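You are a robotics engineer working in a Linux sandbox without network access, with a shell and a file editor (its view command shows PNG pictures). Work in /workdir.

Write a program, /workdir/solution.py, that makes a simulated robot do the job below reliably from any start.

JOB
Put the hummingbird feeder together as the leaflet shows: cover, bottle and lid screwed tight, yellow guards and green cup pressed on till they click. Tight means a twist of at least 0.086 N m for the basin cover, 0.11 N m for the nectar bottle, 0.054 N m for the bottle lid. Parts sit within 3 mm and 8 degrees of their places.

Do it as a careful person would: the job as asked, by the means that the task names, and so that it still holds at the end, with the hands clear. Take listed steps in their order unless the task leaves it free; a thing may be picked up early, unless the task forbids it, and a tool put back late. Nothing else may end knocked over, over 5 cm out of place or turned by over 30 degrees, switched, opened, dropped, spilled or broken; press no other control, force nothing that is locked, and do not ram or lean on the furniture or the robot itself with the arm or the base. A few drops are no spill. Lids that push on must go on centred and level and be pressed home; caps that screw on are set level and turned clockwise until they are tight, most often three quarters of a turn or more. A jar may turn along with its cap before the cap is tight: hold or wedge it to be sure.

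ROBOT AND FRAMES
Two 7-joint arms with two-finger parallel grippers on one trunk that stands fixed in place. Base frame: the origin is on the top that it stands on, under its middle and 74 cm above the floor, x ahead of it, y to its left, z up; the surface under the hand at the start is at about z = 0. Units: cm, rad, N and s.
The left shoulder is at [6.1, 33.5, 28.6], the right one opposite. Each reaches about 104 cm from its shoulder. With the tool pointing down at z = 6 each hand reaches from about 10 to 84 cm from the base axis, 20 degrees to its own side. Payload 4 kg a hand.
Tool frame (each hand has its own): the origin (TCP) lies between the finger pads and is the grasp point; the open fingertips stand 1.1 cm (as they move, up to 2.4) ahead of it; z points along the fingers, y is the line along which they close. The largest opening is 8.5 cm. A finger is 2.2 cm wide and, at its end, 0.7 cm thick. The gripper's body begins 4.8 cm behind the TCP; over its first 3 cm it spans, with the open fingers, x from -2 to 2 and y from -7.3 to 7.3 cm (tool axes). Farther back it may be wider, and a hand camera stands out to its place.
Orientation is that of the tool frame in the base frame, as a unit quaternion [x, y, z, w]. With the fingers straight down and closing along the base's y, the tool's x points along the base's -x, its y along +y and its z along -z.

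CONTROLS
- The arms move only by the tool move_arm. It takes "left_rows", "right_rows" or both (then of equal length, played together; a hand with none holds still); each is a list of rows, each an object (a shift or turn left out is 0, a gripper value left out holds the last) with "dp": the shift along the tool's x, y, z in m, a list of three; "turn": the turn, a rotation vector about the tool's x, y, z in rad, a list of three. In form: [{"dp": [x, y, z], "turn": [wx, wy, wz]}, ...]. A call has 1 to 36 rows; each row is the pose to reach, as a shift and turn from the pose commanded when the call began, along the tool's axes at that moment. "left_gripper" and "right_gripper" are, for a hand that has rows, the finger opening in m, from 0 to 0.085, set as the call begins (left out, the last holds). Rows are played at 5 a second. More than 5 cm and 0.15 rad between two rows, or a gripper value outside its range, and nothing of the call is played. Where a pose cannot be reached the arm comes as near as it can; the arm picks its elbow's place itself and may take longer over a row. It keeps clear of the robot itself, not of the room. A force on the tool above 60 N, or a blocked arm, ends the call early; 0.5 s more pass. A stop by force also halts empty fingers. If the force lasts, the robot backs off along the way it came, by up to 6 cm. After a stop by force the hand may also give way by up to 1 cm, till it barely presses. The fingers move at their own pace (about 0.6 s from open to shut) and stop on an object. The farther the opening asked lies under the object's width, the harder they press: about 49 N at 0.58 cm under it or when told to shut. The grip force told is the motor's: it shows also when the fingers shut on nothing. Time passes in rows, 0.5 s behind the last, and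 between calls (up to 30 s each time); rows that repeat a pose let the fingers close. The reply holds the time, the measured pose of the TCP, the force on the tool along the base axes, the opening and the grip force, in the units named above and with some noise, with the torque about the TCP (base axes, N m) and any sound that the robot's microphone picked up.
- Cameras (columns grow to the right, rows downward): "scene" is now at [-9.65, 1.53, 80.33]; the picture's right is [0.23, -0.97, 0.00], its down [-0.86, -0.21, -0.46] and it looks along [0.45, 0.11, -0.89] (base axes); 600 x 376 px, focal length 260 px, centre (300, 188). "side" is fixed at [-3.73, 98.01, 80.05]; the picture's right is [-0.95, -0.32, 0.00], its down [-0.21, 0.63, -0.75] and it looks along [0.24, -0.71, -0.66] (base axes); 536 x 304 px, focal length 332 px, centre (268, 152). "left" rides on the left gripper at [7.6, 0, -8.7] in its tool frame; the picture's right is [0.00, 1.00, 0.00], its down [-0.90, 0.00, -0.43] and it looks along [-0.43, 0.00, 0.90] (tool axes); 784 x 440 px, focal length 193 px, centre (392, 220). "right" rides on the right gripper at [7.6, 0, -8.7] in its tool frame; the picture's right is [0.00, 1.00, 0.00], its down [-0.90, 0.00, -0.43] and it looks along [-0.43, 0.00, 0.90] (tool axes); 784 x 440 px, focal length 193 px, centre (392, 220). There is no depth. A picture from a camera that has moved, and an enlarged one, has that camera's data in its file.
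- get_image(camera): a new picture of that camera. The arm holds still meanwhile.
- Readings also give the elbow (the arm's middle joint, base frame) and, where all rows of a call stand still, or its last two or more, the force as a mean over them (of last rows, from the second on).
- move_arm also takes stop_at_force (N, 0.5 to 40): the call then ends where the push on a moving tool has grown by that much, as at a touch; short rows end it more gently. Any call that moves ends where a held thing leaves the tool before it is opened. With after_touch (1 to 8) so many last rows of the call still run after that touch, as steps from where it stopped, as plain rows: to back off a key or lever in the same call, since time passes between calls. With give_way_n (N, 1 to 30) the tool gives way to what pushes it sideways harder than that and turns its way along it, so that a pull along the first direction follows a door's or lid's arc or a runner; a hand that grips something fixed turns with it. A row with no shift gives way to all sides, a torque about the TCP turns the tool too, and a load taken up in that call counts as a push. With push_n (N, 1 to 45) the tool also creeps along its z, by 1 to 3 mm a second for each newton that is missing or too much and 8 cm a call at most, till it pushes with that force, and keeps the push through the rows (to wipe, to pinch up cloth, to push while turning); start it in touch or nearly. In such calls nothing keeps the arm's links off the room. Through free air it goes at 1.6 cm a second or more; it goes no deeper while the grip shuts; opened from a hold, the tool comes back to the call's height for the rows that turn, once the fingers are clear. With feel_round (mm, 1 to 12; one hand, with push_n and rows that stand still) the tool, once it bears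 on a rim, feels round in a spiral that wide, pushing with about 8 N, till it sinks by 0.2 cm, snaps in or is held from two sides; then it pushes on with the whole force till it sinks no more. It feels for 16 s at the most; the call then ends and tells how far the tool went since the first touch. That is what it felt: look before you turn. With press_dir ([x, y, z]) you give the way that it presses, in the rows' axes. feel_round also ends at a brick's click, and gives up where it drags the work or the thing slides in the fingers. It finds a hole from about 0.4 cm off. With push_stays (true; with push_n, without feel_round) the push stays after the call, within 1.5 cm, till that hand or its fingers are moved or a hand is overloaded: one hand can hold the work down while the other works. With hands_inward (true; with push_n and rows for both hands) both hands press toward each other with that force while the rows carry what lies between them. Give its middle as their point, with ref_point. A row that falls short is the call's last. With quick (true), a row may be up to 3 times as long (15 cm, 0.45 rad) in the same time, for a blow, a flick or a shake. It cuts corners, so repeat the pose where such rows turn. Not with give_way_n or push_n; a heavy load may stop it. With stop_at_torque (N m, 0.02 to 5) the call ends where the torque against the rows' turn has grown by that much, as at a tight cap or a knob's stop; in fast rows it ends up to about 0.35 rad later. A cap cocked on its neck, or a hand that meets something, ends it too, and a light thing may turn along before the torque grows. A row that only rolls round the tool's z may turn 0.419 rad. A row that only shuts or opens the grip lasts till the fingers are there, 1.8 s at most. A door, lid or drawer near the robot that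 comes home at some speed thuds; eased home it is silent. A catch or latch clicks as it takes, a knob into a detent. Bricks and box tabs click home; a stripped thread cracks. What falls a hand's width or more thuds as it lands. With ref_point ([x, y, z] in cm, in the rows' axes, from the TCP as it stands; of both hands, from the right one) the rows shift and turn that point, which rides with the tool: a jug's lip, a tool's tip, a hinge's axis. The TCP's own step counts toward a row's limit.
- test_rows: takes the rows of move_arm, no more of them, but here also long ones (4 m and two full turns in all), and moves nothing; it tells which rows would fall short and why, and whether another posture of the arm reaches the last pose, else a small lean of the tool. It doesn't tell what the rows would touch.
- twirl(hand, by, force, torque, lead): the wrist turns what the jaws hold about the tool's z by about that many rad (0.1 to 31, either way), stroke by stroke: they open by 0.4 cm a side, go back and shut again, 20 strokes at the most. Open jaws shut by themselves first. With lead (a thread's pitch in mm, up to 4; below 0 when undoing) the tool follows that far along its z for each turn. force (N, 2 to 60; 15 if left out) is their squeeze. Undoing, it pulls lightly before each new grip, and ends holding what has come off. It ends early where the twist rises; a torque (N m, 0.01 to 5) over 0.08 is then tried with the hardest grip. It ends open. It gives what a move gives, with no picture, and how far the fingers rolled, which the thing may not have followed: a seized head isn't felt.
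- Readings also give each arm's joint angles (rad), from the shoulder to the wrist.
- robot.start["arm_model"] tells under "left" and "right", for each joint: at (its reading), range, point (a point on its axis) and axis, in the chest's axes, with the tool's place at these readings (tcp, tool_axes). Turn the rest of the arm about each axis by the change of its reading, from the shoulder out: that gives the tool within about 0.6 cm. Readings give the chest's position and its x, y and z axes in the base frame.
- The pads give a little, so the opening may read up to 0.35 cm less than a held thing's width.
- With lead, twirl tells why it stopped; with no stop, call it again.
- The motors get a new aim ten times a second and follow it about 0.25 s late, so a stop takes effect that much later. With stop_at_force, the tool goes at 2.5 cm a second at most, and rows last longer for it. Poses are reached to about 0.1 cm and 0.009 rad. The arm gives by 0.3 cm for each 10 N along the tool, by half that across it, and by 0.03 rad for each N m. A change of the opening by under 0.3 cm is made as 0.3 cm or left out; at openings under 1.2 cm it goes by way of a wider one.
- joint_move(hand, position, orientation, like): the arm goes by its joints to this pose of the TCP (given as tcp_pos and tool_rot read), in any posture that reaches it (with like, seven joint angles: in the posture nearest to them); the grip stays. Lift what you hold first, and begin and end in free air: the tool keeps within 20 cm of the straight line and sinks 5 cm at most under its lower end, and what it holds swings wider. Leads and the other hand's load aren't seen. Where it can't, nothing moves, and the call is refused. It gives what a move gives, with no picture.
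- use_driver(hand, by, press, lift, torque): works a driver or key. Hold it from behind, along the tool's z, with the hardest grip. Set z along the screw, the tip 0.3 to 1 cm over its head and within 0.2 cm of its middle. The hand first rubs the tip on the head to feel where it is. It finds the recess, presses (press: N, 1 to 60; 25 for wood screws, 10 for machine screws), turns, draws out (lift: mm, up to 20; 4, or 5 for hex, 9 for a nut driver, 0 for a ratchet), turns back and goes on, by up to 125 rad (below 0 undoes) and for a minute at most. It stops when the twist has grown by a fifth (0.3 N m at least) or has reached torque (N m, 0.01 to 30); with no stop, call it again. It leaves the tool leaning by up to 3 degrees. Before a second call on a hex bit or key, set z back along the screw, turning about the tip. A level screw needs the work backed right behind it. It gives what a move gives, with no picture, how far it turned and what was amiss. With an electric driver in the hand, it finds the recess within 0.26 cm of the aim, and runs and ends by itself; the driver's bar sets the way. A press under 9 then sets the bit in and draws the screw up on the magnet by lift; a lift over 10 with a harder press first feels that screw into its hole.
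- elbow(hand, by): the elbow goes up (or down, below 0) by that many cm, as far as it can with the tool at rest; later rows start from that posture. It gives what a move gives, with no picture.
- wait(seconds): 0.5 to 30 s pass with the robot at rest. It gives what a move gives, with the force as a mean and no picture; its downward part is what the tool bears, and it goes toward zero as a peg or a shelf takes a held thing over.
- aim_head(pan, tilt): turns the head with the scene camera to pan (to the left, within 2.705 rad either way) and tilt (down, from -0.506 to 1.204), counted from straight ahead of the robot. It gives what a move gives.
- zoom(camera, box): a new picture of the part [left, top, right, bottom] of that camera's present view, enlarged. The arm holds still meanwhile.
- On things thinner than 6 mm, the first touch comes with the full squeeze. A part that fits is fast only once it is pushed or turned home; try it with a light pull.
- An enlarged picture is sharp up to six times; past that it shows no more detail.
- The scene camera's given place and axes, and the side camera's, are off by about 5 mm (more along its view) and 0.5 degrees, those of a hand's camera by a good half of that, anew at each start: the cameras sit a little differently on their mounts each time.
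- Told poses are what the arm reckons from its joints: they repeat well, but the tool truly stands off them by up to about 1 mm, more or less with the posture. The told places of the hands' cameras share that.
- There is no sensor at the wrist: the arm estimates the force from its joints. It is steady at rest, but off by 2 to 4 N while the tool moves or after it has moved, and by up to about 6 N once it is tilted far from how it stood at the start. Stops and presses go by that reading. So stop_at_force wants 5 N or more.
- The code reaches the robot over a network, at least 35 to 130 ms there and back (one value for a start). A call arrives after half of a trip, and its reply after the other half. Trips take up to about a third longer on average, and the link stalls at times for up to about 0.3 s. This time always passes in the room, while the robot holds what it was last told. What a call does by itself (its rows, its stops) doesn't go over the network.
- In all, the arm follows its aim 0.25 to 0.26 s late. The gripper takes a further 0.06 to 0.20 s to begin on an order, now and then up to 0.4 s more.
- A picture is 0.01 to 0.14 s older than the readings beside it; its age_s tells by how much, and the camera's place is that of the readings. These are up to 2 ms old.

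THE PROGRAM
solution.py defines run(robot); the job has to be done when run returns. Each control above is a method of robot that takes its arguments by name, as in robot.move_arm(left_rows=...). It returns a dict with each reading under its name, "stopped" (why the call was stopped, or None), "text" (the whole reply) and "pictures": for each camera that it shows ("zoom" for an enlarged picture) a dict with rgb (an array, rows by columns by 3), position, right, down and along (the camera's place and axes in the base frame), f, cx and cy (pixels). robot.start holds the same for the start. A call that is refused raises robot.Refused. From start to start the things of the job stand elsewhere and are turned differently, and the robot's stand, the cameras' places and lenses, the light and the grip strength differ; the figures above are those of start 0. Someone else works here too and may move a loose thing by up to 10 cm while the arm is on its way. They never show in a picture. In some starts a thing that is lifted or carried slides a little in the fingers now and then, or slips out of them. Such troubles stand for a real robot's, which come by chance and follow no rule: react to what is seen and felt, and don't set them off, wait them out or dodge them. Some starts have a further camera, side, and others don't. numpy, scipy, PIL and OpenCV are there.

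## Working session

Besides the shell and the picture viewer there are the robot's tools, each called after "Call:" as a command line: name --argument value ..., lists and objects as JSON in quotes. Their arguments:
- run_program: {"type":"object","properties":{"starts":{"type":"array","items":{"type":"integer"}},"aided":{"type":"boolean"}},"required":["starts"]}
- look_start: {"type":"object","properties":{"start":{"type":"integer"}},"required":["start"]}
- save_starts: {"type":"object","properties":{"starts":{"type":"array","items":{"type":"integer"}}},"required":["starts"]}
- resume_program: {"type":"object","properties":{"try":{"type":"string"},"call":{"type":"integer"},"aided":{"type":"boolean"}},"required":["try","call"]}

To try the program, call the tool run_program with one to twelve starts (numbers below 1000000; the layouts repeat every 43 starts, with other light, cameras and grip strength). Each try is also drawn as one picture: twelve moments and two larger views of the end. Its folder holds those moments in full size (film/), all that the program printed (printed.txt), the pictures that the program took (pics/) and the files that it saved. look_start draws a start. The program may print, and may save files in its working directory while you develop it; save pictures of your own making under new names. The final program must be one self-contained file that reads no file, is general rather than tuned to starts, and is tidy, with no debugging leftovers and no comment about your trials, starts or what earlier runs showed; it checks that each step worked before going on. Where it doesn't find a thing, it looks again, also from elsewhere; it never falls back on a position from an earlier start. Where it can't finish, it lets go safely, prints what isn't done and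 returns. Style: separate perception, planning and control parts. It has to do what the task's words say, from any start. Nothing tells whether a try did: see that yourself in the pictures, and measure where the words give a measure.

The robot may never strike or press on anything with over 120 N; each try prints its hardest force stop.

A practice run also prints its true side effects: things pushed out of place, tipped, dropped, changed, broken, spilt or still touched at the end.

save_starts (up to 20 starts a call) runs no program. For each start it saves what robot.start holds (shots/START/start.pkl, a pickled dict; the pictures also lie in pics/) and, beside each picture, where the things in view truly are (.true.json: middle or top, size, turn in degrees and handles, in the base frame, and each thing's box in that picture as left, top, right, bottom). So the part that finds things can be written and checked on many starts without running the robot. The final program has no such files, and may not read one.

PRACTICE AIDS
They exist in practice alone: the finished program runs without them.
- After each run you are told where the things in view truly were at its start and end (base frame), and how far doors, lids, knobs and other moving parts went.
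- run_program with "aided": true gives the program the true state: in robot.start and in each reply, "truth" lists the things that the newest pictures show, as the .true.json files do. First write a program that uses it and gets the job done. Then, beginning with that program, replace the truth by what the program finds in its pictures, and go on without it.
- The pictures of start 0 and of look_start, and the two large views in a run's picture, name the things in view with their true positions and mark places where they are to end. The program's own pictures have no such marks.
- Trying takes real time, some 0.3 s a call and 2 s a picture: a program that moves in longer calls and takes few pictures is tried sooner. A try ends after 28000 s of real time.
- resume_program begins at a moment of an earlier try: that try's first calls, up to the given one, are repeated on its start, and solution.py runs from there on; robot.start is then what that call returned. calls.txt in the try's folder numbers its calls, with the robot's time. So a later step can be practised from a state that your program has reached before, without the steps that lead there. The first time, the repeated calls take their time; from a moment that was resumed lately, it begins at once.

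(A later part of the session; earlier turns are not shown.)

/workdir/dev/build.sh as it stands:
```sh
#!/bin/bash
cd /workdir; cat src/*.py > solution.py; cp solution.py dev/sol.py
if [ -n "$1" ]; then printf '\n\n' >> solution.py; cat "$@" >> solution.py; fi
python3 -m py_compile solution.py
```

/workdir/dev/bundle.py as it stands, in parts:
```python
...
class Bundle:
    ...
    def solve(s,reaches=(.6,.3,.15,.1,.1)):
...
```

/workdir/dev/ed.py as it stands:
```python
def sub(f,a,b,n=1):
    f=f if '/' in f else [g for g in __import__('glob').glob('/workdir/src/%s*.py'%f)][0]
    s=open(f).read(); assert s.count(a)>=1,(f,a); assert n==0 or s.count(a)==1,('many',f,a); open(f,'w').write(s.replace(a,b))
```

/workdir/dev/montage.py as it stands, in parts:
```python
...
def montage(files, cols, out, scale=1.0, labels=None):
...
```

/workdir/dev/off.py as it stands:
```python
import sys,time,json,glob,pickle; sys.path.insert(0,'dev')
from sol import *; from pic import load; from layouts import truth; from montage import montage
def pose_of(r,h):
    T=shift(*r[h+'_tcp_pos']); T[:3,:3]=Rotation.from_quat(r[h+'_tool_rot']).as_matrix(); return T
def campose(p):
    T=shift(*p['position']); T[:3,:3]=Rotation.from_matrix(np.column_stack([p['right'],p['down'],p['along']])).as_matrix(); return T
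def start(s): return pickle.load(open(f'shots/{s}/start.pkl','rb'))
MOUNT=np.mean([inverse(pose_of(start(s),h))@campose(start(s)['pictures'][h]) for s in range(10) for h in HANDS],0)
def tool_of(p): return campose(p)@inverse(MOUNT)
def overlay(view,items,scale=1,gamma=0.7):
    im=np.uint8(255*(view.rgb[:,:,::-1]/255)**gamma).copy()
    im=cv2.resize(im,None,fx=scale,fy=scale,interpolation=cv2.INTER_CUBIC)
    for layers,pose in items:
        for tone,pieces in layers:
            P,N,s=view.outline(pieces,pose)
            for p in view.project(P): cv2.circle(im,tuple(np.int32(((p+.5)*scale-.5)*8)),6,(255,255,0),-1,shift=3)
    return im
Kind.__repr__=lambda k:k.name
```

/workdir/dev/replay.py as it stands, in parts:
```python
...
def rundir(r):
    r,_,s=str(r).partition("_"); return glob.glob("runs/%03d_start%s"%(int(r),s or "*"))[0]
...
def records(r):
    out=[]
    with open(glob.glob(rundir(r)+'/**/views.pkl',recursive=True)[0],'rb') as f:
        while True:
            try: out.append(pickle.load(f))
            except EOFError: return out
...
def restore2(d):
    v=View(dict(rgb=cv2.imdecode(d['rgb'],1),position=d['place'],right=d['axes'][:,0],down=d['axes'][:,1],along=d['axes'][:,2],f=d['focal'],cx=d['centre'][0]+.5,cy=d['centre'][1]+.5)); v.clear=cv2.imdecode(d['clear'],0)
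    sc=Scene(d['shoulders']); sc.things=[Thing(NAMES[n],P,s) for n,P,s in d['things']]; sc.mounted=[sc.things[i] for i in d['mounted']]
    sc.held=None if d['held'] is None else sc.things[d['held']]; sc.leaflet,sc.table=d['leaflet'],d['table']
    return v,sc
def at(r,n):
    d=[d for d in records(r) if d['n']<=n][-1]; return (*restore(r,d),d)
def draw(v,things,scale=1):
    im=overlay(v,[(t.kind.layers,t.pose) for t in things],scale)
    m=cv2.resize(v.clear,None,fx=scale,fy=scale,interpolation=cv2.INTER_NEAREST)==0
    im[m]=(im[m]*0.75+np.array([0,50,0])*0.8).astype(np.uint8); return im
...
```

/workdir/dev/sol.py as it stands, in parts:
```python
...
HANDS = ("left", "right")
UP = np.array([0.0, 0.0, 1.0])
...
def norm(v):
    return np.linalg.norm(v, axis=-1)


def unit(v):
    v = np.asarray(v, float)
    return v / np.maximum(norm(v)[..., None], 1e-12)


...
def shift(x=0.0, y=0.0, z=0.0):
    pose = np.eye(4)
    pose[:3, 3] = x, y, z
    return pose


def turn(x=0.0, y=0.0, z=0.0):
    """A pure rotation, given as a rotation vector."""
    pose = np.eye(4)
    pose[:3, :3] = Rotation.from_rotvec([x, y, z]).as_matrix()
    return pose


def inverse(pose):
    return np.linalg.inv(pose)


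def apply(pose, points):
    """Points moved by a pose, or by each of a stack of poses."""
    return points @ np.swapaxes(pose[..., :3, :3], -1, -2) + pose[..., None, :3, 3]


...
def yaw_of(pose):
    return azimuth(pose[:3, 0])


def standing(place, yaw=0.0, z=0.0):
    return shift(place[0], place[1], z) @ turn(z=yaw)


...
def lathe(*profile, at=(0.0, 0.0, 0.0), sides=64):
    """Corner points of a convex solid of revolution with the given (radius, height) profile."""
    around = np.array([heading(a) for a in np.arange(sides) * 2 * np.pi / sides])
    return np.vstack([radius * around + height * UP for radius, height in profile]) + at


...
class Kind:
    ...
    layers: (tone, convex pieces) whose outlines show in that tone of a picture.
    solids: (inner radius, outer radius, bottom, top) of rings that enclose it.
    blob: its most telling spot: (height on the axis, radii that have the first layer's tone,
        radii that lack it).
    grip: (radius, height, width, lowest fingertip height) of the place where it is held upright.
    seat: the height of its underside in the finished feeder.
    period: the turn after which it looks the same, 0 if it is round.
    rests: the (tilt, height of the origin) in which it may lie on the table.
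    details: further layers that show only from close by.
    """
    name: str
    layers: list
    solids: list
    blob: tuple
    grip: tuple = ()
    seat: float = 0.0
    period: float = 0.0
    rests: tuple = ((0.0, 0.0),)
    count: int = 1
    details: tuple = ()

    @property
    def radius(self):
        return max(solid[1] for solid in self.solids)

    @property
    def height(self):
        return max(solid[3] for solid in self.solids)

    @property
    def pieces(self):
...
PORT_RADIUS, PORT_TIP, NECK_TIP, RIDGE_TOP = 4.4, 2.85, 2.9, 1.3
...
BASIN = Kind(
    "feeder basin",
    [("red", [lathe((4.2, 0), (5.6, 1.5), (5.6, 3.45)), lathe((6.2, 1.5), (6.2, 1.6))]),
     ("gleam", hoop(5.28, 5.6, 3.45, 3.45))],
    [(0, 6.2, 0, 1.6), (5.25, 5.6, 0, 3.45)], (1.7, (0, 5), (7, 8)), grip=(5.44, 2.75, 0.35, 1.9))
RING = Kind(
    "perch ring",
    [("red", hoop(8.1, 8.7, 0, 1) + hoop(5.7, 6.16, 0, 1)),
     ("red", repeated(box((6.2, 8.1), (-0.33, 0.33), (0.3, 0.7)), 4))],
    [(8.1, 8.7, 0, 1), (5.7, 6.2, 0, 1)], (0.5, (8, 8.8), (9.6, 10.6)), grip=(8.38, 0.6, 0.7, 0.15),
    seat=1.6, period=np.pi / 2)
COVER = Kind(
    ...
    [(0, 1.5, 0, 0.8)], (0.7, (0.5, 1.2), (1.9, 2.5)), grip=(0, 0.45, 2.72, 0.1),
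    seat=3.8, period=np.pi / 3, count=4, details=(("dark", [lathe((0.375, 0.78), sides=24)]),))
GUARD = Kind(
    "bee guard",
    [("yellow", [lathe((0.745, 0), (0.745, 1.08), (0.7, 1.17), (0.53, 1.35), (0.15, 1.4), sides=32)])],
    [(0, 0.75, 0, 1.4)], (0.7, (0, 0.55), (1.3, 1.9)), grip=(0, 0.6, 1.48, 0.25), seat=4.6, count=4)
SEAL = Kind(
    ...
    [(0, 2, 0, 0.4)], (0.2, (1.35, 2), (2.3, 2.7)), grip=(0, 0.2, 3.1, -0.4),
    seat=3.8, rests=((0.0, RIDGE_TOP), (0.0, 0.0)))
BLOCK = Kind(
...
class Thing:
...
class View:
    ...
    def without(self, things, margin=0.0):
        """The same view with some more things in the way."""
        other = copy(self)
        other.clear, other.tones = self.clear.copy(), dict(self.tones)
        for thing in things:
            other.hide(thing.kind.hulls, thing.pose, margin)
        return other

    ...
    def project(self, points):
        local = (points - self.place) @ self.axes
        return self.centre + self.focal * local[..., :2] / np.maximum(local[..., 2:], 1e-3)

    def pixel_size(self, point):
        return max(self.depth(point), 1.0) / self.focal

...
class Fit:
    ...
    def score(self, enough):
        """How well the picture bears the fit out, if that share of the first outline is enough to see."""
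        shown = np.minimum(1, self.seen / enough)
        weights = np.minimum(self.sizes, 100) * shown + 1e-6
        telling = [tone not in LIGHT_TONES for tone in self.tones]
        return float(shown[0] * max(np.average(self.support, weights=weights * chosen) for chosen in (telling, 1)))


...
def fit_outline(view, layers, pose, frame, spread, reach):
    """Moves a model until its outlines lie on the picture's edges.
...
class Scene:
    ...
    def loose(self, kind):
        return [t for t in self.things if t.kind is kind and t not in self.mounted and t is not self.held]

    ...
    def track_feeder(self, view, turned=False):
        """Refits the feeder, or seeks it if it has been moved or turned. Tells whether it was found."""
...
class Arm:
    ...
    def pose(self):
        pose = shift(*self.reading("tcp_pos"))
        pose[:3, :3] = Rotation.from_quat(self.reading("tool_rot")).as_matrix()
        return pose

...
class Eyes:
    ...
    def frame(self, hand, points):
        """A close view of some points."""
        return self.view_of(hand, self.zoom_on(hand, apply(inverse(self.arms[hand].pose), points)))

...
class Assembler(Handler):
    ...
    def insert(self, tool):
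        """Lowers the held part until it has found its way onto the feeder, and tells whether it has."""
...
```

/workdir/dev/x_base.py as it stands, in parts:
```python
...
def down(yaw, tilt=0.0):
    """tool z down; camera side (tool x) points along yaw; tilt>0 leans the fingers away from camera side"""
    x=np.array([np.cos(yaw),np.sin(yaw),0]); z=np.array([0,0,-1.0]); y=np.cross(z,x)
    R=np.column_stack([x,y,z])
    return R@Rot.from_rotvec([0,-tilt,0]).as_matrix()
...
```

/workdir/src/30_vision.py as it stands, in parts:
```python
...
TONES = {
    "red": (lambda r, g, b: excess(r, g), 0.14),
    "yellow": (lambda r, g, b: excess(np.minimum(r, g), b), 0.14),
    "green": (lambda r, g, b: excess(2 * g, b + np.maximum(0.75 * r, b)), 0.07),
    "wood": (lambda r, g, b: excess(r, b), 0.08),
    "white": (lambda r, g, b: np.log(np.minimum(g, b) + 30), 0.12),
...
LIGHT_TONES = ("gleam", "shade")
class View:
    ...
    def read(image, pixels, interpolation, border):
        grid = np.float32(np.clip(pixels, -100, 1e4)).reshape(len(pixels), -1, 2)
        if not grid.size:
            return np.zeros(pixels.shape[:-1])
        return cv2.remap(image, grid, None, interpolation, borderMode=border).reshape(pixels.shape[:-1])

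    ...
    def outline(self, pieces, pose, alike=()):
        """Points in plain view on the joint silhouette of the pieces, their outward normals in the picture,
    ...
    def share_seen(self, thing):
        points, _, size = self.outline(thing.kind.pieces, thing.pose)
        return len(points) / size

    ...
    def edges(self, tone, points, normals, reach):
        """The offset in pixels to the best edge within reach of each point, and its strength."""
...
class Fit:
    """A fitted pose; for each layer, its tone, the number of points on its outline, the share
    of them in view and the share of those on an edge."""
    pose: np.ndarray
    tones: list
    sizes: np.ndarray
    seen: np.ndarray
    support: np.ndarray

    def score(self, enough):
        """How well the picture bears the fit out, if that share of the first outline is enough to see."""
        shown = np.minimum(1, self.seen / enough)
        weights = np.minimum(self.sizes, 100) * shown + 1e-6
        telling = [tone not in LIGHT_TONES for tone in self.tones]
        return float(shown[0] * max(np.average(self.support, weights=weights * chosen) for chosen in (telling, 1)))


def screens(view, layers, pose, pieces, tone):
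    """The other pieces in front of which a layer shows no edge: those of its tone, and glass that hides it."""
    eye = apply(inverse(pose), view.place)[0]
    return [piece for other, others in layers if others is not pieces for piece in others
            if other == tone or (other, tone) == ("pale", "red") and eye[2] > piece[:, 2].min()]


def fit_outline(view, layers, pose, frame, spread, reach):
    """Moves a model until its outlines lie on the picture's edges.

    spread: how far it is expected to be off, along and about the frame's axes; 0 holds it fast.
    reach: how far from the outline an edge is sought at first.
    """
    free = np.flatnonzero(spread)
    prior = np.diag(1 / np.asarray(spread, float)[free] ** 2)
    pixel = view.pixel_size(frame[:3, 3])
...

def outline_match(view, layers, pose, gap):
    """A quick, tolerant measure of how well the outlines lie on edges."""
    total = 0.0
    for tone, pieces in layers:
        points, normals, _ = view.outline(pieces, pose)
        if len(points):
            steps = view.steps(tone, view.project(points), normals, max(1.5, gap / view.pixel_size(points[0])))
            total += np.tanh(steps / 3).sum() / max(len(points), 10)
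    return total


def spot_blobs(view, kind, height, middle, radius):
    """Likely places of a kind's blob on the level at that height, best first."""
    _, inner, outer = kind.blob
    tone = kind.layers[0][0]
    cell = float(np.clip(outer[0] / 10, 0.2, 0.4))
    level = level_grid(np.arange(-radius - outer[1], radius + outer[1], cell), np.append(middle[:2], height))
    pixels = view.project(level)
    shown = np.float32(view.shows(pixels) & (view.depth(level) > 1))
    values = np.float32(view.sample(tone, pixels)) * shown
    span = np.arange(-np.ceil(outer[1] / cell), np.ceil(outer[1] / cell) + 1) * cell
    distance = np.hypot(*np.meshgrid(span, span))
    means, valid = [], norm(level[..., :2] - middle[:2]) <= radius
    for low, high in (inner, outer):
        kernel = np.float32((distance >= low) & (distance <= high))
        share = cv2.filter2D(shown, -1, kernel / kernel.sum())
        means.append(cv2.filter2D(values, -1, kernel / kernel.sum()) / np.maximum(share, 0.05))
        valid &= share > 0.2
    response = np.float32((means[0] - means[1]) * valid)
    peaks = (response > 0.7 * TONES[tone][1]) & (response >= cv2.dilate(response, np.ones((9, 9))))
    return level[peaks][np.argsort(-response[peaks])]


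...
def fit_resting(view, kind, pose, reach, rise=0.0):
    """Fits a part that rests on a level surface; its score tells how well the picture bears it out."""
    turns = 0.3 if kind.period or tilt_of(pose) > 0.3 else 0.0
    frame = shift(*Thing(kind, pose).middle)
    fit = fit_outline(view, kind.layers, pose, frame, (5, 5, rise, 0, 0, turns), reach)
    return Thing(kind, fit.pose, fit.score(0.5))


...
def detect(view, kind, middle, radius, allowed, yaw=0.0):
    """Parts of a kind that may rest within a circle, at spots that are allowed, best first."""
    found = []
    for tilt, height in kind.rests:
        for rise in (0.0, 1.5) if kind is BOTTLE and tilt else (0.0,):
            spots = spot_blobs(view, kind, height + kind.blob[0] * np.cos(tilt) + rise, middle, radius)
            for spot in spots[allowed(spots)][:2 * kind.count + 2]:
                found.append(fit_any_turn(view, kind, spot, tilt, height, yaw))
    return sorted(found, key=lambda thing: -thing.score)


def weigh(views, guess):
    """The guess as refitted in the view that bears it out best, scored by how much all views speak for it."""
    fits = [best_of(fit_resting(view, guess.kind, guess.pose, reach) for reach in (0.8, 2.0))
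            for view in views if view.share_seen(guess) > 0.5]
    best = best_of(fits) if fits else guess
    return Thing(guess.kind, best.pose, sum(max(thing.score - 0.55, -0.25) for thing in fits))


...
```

```bash
cd /workdir
cat > dev/t_guard.py <<'E'
import sys; sys.path.insert(0,'dev')
from replay import *
def samples(runs=('55_34','55_1','54_1','54_34')):
    for r in runs:
        for d in records(r):
            if d['camera'] not in HANDS or not d['truth'] or d['held'] is not None or d['shape']!=(440,784) and d['shape'][0]>440: continue
            for t in d['truth']:
                if t['name']!='bee guard' or t['foot_top_z'][0]>0.3: continue
                p=np.array([*t['centre'][:2],0.72]); l=(p-d['place'])@d['axes']; px=d['centre']+d['focal']*l[:2]/l[2]
                if l[2]>0 and norm(p-d['place'])<22 and l[2]/d['focal']<0.05 and (px>40).all() and (px<np.array(d['shape'][::-1])-40).all(): yield r,d,t,p
if __name__=='__main__':
    S=list(samples()); print(len(S)); ims=[]; labs=[]
    for lo,hi,n in ((0,20,8),(160,181,8),(70,110,16)):
        C=[s for s in S if lo<=s[2]['tilt']<hi]; print(len(C))
        for r,d,t,p in C[::max(1,len(C)//n)][:n]:
            v,sc=restore2(d); c=v.project(p[None])[0]; k=int(1.5/v.pixel_size(p))
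            ims.append(cv2.resize(cv2.getRectSubPix(cv2.imdecode(d['rgb'],1),(2*k,2*k),tuple(map(float,c))),(160,160),interpolation=cv2.INTER_CUBIC)[...,::-1]); labs.append('%s t%d'%(d['n'],t['tilt']))
    montage(ims,8,'view/m.png',1,labels=labs)
E
python3 dev/t_guard.py
```

```text
187
134
16
37
```

View /workdir/view/m.png

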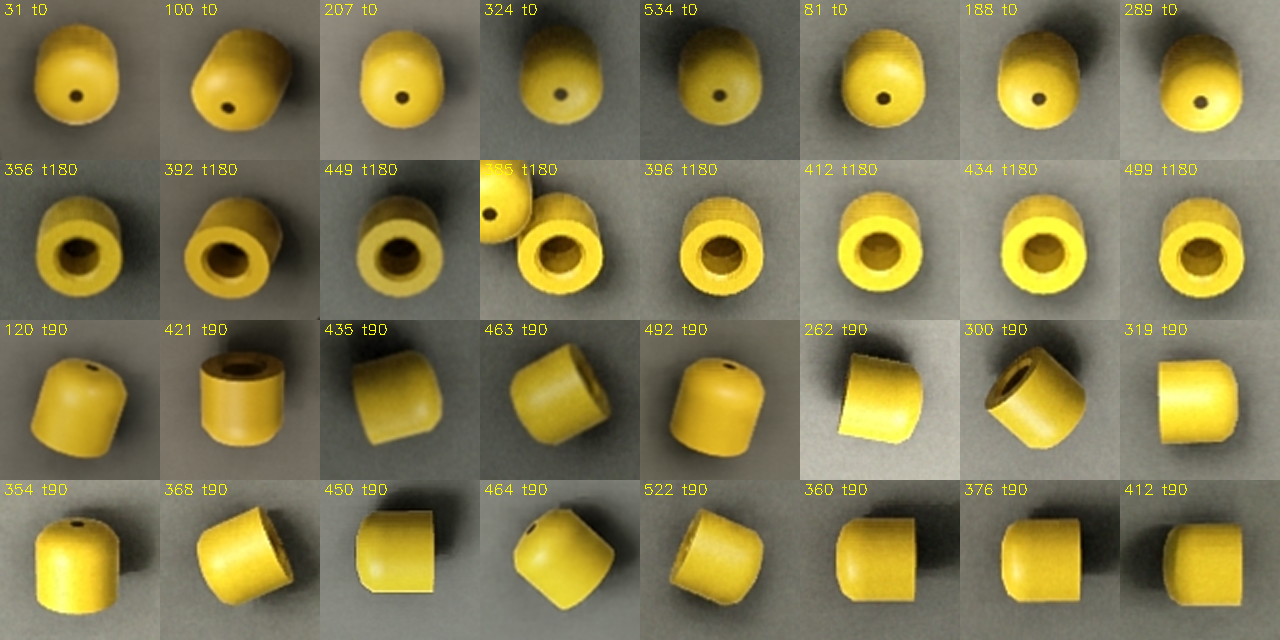

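```bash
cd /workdir && cat > /tmp/a.py <<'E'
import sys; sys.path.insert(0,'dev')
from replay import *
for r in ('54_5','54_1','54_3','54_34','52_5'):
    L=[l for l in open(rundir(r)+'/printed.txt') if '> inspect ring' in l][0]; n=int(L.split()[0])+1
    v,sc,d=at(r,n); t=sc.loose(RING)[0]; sc.track_feeder(v)
    P=standing(sc.site,yaw_of(t.pose),1.6)
    f=fit_outline(v,RING.layers,P,P,(5,5,0,0,0,.3),0.5); print(r,n,f.seen.round(2),f.support.round(2),f.score(.5),(f.pose[:3,3]-P[:3,3]).round(2))
    v2=v.without([Thing(BASIN,sc.mounted[0].pose)],0.004)
    f=fit_outline(v2,RING.layers,P,P,(5,5,0,0,0,.3),0.5); print('   ',f.seen.round(2),f.support.round(2),f.score(.5),(f.pose[:3,3]-P[:3,3]).round(2))
    if r=='54_5': cv2.imwrite('view/m.png',draw(v,[Thing(RING,f.pose)])[...,::-1] if 0 else draw(v,[Thing(RING,f.pose)]))
E
python3 /tmp/a.py
```

```text
54_5 47 [0.84 0.72] [0.72 0.33] 0.5600539618064565 [-0.08  0.07  0.  ]
    [0.48 0.52] [0.94 0.33] 0.6627948407140052 [-0.08  0.07  0.  ]
54_1 80 [0.84 0.75] [0.74 0.92] 0.8148797353283508 [-0.08 -0.01 -0.  ]
    [0.48 0.57] [1. 1.] 0.9560723514211886 [-0.08 -0.01  0.  ]
54_3 46 [0.79 0.84] [0.57 0.89] 0.6985840353215365 [ 0.09 -0.04  0.  ]
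    [0.45 0.62] [0.86 0.98] 0.8256844152882798 [ 0.09 -0.06  0.  ]
54_34 46 [0.82 0.73] [0.53 0.94] 0.6937618901631415 [-0.05  0.05  0.  ]
    [0.45 0.54] [0.68 1.  ] 0.7371444801834819 [-0.06  0.06  0.  ]
52_5 149 [0.84 0.72] [0.69 0.94] 0.7881438292470729 [-0.11 -0.04  0.  ]
    [0.48 0.55] [0.97 0.97] 0.9377597031967155 [-0.1  -0.05  0.  ]
```

```bash
cd /workdir && mkdir -p dev/bak && cp -r src dev/bak/src_054 && cat > /tmp/e.py <<'E'
import sys,re; sys.path.insert(0,'/workdir/dev')
from ed import sub
# ---------- parts
sub('20','''    details: further layers that show only from close by.
''','''    details: further layers that show only from close by.
    two_sided: whether it is the same upside down.
''')
sub('20','''    details: tuple = ()

''','''    details: tuple = ()
    two_sided: bool = False

''')
sub('20','''    seat=1.6, period=np.pi / 2)''','''    seat=1.6, period=np.pi / 2, two_sided=True)''')
sub('20','''details=(("dark", [lathe((0.375, 0.78), sides=24)]),))''','''details=(("dark", [lathe((0.375, 0.78), sides=24)]),), two_sided=True)''')
sub('20','''grip=(0, 0.6, 1.48, 0.25), seat=4.6, count=4)''','''grip=(0, 0.6, 1.48, 0.25), seat=4.6, count=4,
    details=(("dark", [lathe((0.125, 1.4), sides=16)]), ("dark", [lathe((0.38, 0), sides=24)])))''')
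sub('20','''rests=((0.0, RIDGE_TOP), (0.0, 0.0)))''','''rests=((0.0, RIDGE_TOP), (0.0, 0.0)), two_sided=True)''')
# ---------- vision
sub('30','''    of them in view and the share of those on an edge."""''','''    of them in view, the share of those on an edge and how exactly they lie on it."""''')
sub('30','''    support: np.ndarray

''','''    support: np.ndarray
    exactness: np.ndarray

    @property
    def likeness(self):
        """A stricter score, for telling apart the ways in which a part may lie."""
        weights = np.sqrt(self.sizes) * self.seen * [tone not in LIGHT_TONES for tone in self.tones]
        return float(weights @ self.exactness / max(weights.sum(), 8))

''')
sub('30','''    """The other pieces in front of which a layer shows no edge: those of its tone, and glass that hides it."""
    eye = apply(inverse(pose), view.place)[0]
    return [piece for other, others in layers if others is not pieces for piece in others
            if other == tone or (other, tone) == ("pale", "red") and eye[2] > piece[:, 2].min()]
''','''    """The other pieces in front of which a layer shows no edge: those of its tone, glass that hides it,
    and all of them if it is a dark mark on an end that is turned away."""
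    eye, level = apply(inverse(pose), view.place)[0], pieces[0][0, 2]
    away = tone == "dark" and unit(eye - level * UP)[2] * (1 if level else -1) < 0.25
    return [piece for other, others in layers if others is not pieces for piece in others
            if away or other == tone != "dark" or (other, tone) == ("pale", "red") and eye[2] > piece[:, 2].min()]
''')
s=open('/workdir/src/30_vision.py').read()
a=s.index('def fit_outline('); b=s.index('def outline_match(')
s=s[:a]+'''def fit_outline(views, layers, pose, frame, spread, reach):
    """Moves a model until its outlines lie on the edges in one or more pictures.

    spread: how far it is expected to be off, along and about the frame's axes; 0 holds it fast.
    reach: how far from the outline an edge is sought at first.
    """
    free = np.flatnonzero(spread)
    prior = np.diag(1 / np.asarray(spread, float)[free] ** 2)
    outlines = [(view, view.pixel_size(frame[:3, 3]), *layer) for view in views for layer in layers]
    fine = max(0.13, *[2.5 * pixel for _, pixel, _, _ in outlines])
    nudges = [frame @ shift(*d[:3]) @ turn(*d[3:]) @ inverse(frame) for d in 1e-3 * np.eye(6)[free]]
    change, result = np.zeros(6), pose
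    for span in [*np.geomspace(max(reach, fine), fine, 4), fine]:
        slopes, misses, weights = [], [], []
        sizes, seen, support, exactness = np.zeros((4, len(outlines)))
        for i, (view, pixel, tone, pieces) in enumerate(outlines):
            points, normals, sizes[i] = view.outline(pieces, result, screens(view, layers, result, pieces, tone))
            if not len(points):
                continue
            offsets, strength = view.edges(tone, points, normals, span / pixel)
            off = np.where(strength > 1, np.abs(offsets) * pixel / fine, np.inf)
            seen[i], support[i], exactness[i] = len(points) / sizes[i], np.mean(off < 0.65), np.mean(np.exp(-8 * off ** 2))
            moves = [view.project(apply(nudge, points)) - view.project(points) for nudge in nudges]
            slopes.append(1e3 * pixel * np.einsum("kni,ni->nk", moves, normals))
            misses.append(offsets * pixel)
            weights.append(np.clip(strength - 0.5, 0, 1.5) * 12 / max(sizes[i], 40))
        if not slopes:
            break
        slopes, misses, weights = np.vstack(slopes), np.hstack(misses), np.hstack(weights)
        step = np.zeros(len(free))
        for scale in span * np.array([1.0, 0.5, 0.3, 0.25]):
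            trust = weights / (1 + ((misses - slopes @ step) / scale) ** 2) ** 2 / (0.3 * span) ** 2
            step = np.linalg.solve(slopes.T * trust @ slopes + prior, slopes.T * trust @ misses - prior @ change[free])
        change[free] += step
        result = frame @ shift(*change[:3]) @ turn(*change[3:]) @ inverse(frame) @ pose
    return Fit(result, [tone for _, _, tone, _ in outlines], sizes, seen, support, exactness)


'''+s[b:]
s=re.sub(r'(?<!def )fit_outline\(view, ','fit_outline([view], ',s)
open('/workdir/src/30_vision.py','w').write(s)
sub('30','''def spot_blobs(view, kind, height, middle, radius):
    """Likely places of a kind's blob on the level at that height, best first."""
''','''def blob_response(view, kind, height, middle, radius):
    """A grid on the level at that height, and how strongly each of its points shows the kind's blob."""
''')
sub('30','''    response = np.float32((means[0] - means[1]) * valid)
    peaks = (response > 0.7 * TONES[tone][1]) & (response >= cv2.dilate(response, np.ones((9, 9))))
    return level[peaks][np.argsort(-response[peaks])]
''','''    return level, np.float32((means[0] - means[1]) * valid / TONES[tone][1])


def peaks(grid, response):
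    """The points of a grid at which a response is strong and stronger than round about, best first."""
    chosen = (response > 0.7) & (response >= cv2.dilate(response, np.ones((9, 9))))
    return grid[chosen][np.argsort(-response[chosen])]


def spot_raised_blobs(views, kind, middle, radius, heights):
    """Likely places of a kind's blob at any of the heights, on which all views agree; best first."""
    grids, responses = [], []
    for height in heights:
        levels, each = zip(*[blob_response(view, kind, height, middle, radius) for view in views])
        grids.append(levels[0])
        responses.append(0.8 * np.min(each, axis=0) + 0.2 * np.max(each, axis=0))
    best = np.argmax(responses, axis=0)
    return peaks(np.take_along_axis(np.array(grids), best[None, ..., None], 0)[0], np.max(responses, axis=0))
''')
sub('30','''            spots = spot_blobs(view, kind, height + kind.blob[0] * np.cos(tilt) + rise, middle, radius)
''','''            spots = peaks(*blob_response(view, kind, height + kind.blob[0] * np.cos(tilt) + rise, middle, radius))
''')
sub('30','''def weigh(views, guess):''','''def attitudes(kind):
    """Rotations that point a kind's axis all ways in which it may come to lie, the closer the larger it is."""
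    step = float(np.clip(1 / max(kind.radius, kind.height / 2), 0.14, 0.52))
    most = 0.6 if kind.radius > 6 else np.pi / 2 if kind.two_sided else np.pi
    return [turn(z=yaw) @ turn(y=tilt) for tilt in np.linspace(0, most, 1 + round(most / step))
            for yaw in np.linspace(0, 2 * np.pi, max(1, round(2 * np.pi * np.sin(tilt) / step)), endpoint=False)]


def fit_astray(views, kind, spot):
    """Fits a part that has its blob near the spot and may lie any way, in views from different sides."""
    layers = kind.layers + list(kind.details)

    def best_matches(poses, gap, count):
        return sorted(poses, key=lambda pose: -sum(outline_match(view, kind.layers, pose, gap) for view in views))[:count]

    def fit(pose, reach):
        spread = (1, 1, 1, 0.5, 0.5, 0.3 * bool(kind.period))
        return fit_outline(views, layers, pose, pose @ shift(z=kind.blob[0]), spread, reach)

    size = min(kind.radius / 2, 1.2)
    poses = [shift(*spot) @ attitude @ shift(z=-kind.blob[0]) for attitude in attitudes(kind)]
    fits = sorted((fit(pose, size) for pose in best_matches(poses, size / 2, 46 if kind.radius < 1 else 12)),
                  key=lambda found: -found.likeness)[:3]
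    turns = [turn(z=by) for by in np.arange(0, kind.period + 0.01, 0.07)]
    found = max((fit(best_matches([first.pose @ by for by in turns], 0.15, 1)[0], 0.3) for first in fits),
                key=lambda found: found.likeness)
    return Thing(kind, found.pose, found.likeness)


def weigh(views, guess):''')
E
python3 /tmp/e.py; grep -n "fit_outline(\|spot_blobs" src/*.py dev/off.py dev/replay.py | cut -c1-140; dev/build.sh
cat > /tmp/a.py <<'E'
import sys; sys.path.insert(0,'dev')
from t_guard import *
import time
S=list(samples()); lay=GUARD.layers+list(GUARD.details)
for lo,hi,n in ((0,20,40),(160,181,16),(70,110,24)):
    C=[s for s in S if lo<=s[2]['tilt']<hi]; out=[]
    for r,d,t,p in C[::max(1,len(C)//n)][:n]:
        v,sc=restore2(d); u=fit_resting(v,GUARD,standing(p),0.8)
        if v.share_seen(u)<0.9: continue
        f=fit_outline([v],lay,u.pose,u.pose,(1,1,0,0,0,0),0.2)
        out.append('%.2f/%.2f/%.1f'%(u.score,f.likeness,f.support[1]))
    print(lo,' '.join(out))
E
python3 /tmp/a.py
```

```text
src/30_vision.py:176:def fit_outline(views, layers, pose, frame, spread, reach):
src/30_vision.py:270:    fit = fit_outline([view], kind.layers, pose, frame, (5, 5, rise, 0, 0, turns), reach)
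src/30_vision.py:283:    fit = fit_outline([view], layers, pose, tool @ shift(z=tip_reach(opening) - 0.6), spread, 0.5 + slide / 2)
src/30_vision.py:291:        fit = fit_outline([view], [("dark", pad_linings(opening))], pose, tool, (0.5, 0.5, 0.5, 0, 0, 0), reach)
src/30_vision.py:301:        spot = fit_outline([view], kind.layers[:1], pose, pose, (5, 5, 0, 0, 0, 0), 0.8).pose[:3, 3]
src/30_vision.py:340:        return fit_outline(views, layers, pose, pose @ shift(z=kind.blob[0]), spread, reach)
src/30_vision.py:391:    fits = [fit_outline([view], [("white", [LEAFLET_FACE])], pose, pose, (1, 1, 0, 0, 0, 0.05), 1.5) for view in views]
0 1.00/0.84/1.0 1.00/0.90/1.0 1.00/0.85/1.0 1.00/0.89/1.0 0.97/0.86/1.0 1.00/0.86/1.0 1.00/0.87/1.0 1.00/0.88/1.0 0.97/0.85/1.0 0.98/0.85/1.0 1.00/0.92/1.0 1.00/0.91/1.0 1.00/0.85/1.0 1.00/0.85/1.0 0.99/0.84/1.0 0.99/0.84/1.0 1.00/0.86/1.0 0.96/0.80/1.0 1.00/0.93/1.0 1.00/0.91/1.0 1.00/0.91/1.0 0.99/0.85/1.0 1.00/0.92/1.0 0.90/0.81/1.0 1.00/0.86/1.0 0.97/0.86/1.0 1.00/0.88/1.0 0.97/0.87/1.0 1.00/0.91/1.0 1.00/0.91/1.0 1.00/0.89/1.0 1.00/0.87/1.0 1.00/0.88/1.0 1.00/0.86/1.0 1.00/0.85/1.0 1.00/0.92/1.0 1.00/0.88/1.0 1.00/0.92/1.0 0.99/0.86/1.0 0.90/0.80/1.0
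160 0.91/0.54/0.4 0.88/0.55/0.3 1.00/0.66/0.5 1.00/0.64/0.5 0.99/0.64/0.4 0.86/0.51/0.4 0.88/0.45/0.4 0.84/0.55/0.5 1.00/0.55/0.4 1.00/0.59/0.3 1.00/0.63/0.4 0.86/0.57/0.3 1.00/0.59/0.4 0.92/0.59/0.3 1.00/0.63/0.4 1.00/0.59/0.4
70 0.91/0.41/0.0 0.93/0.49/0.0 0.92/0.51/0.0 0.81/0.29/0.0 0.80/0.37/0.0 0.89/0.41/0.0 0.80/0.35/0.0 0.81/0.28/0.0 0.90/0.39/0.0 0.95/0.42/0.0 0.78/0.35/0.0 0.88/0.40/0.0 0.90/0.33/0.0 0.74/0.32/0.0 0.77/0.36/0.0 0.94/0.40/0.0 1.00/0.45/0.0 0.74/0.29/0.0 0.81/0.28/0.0 0.80/0.29/0.0 0.78/0.35/0.0 0.81/0.31/0.0 0.75/0.35/0.0 0.98/0.46/0.0
```

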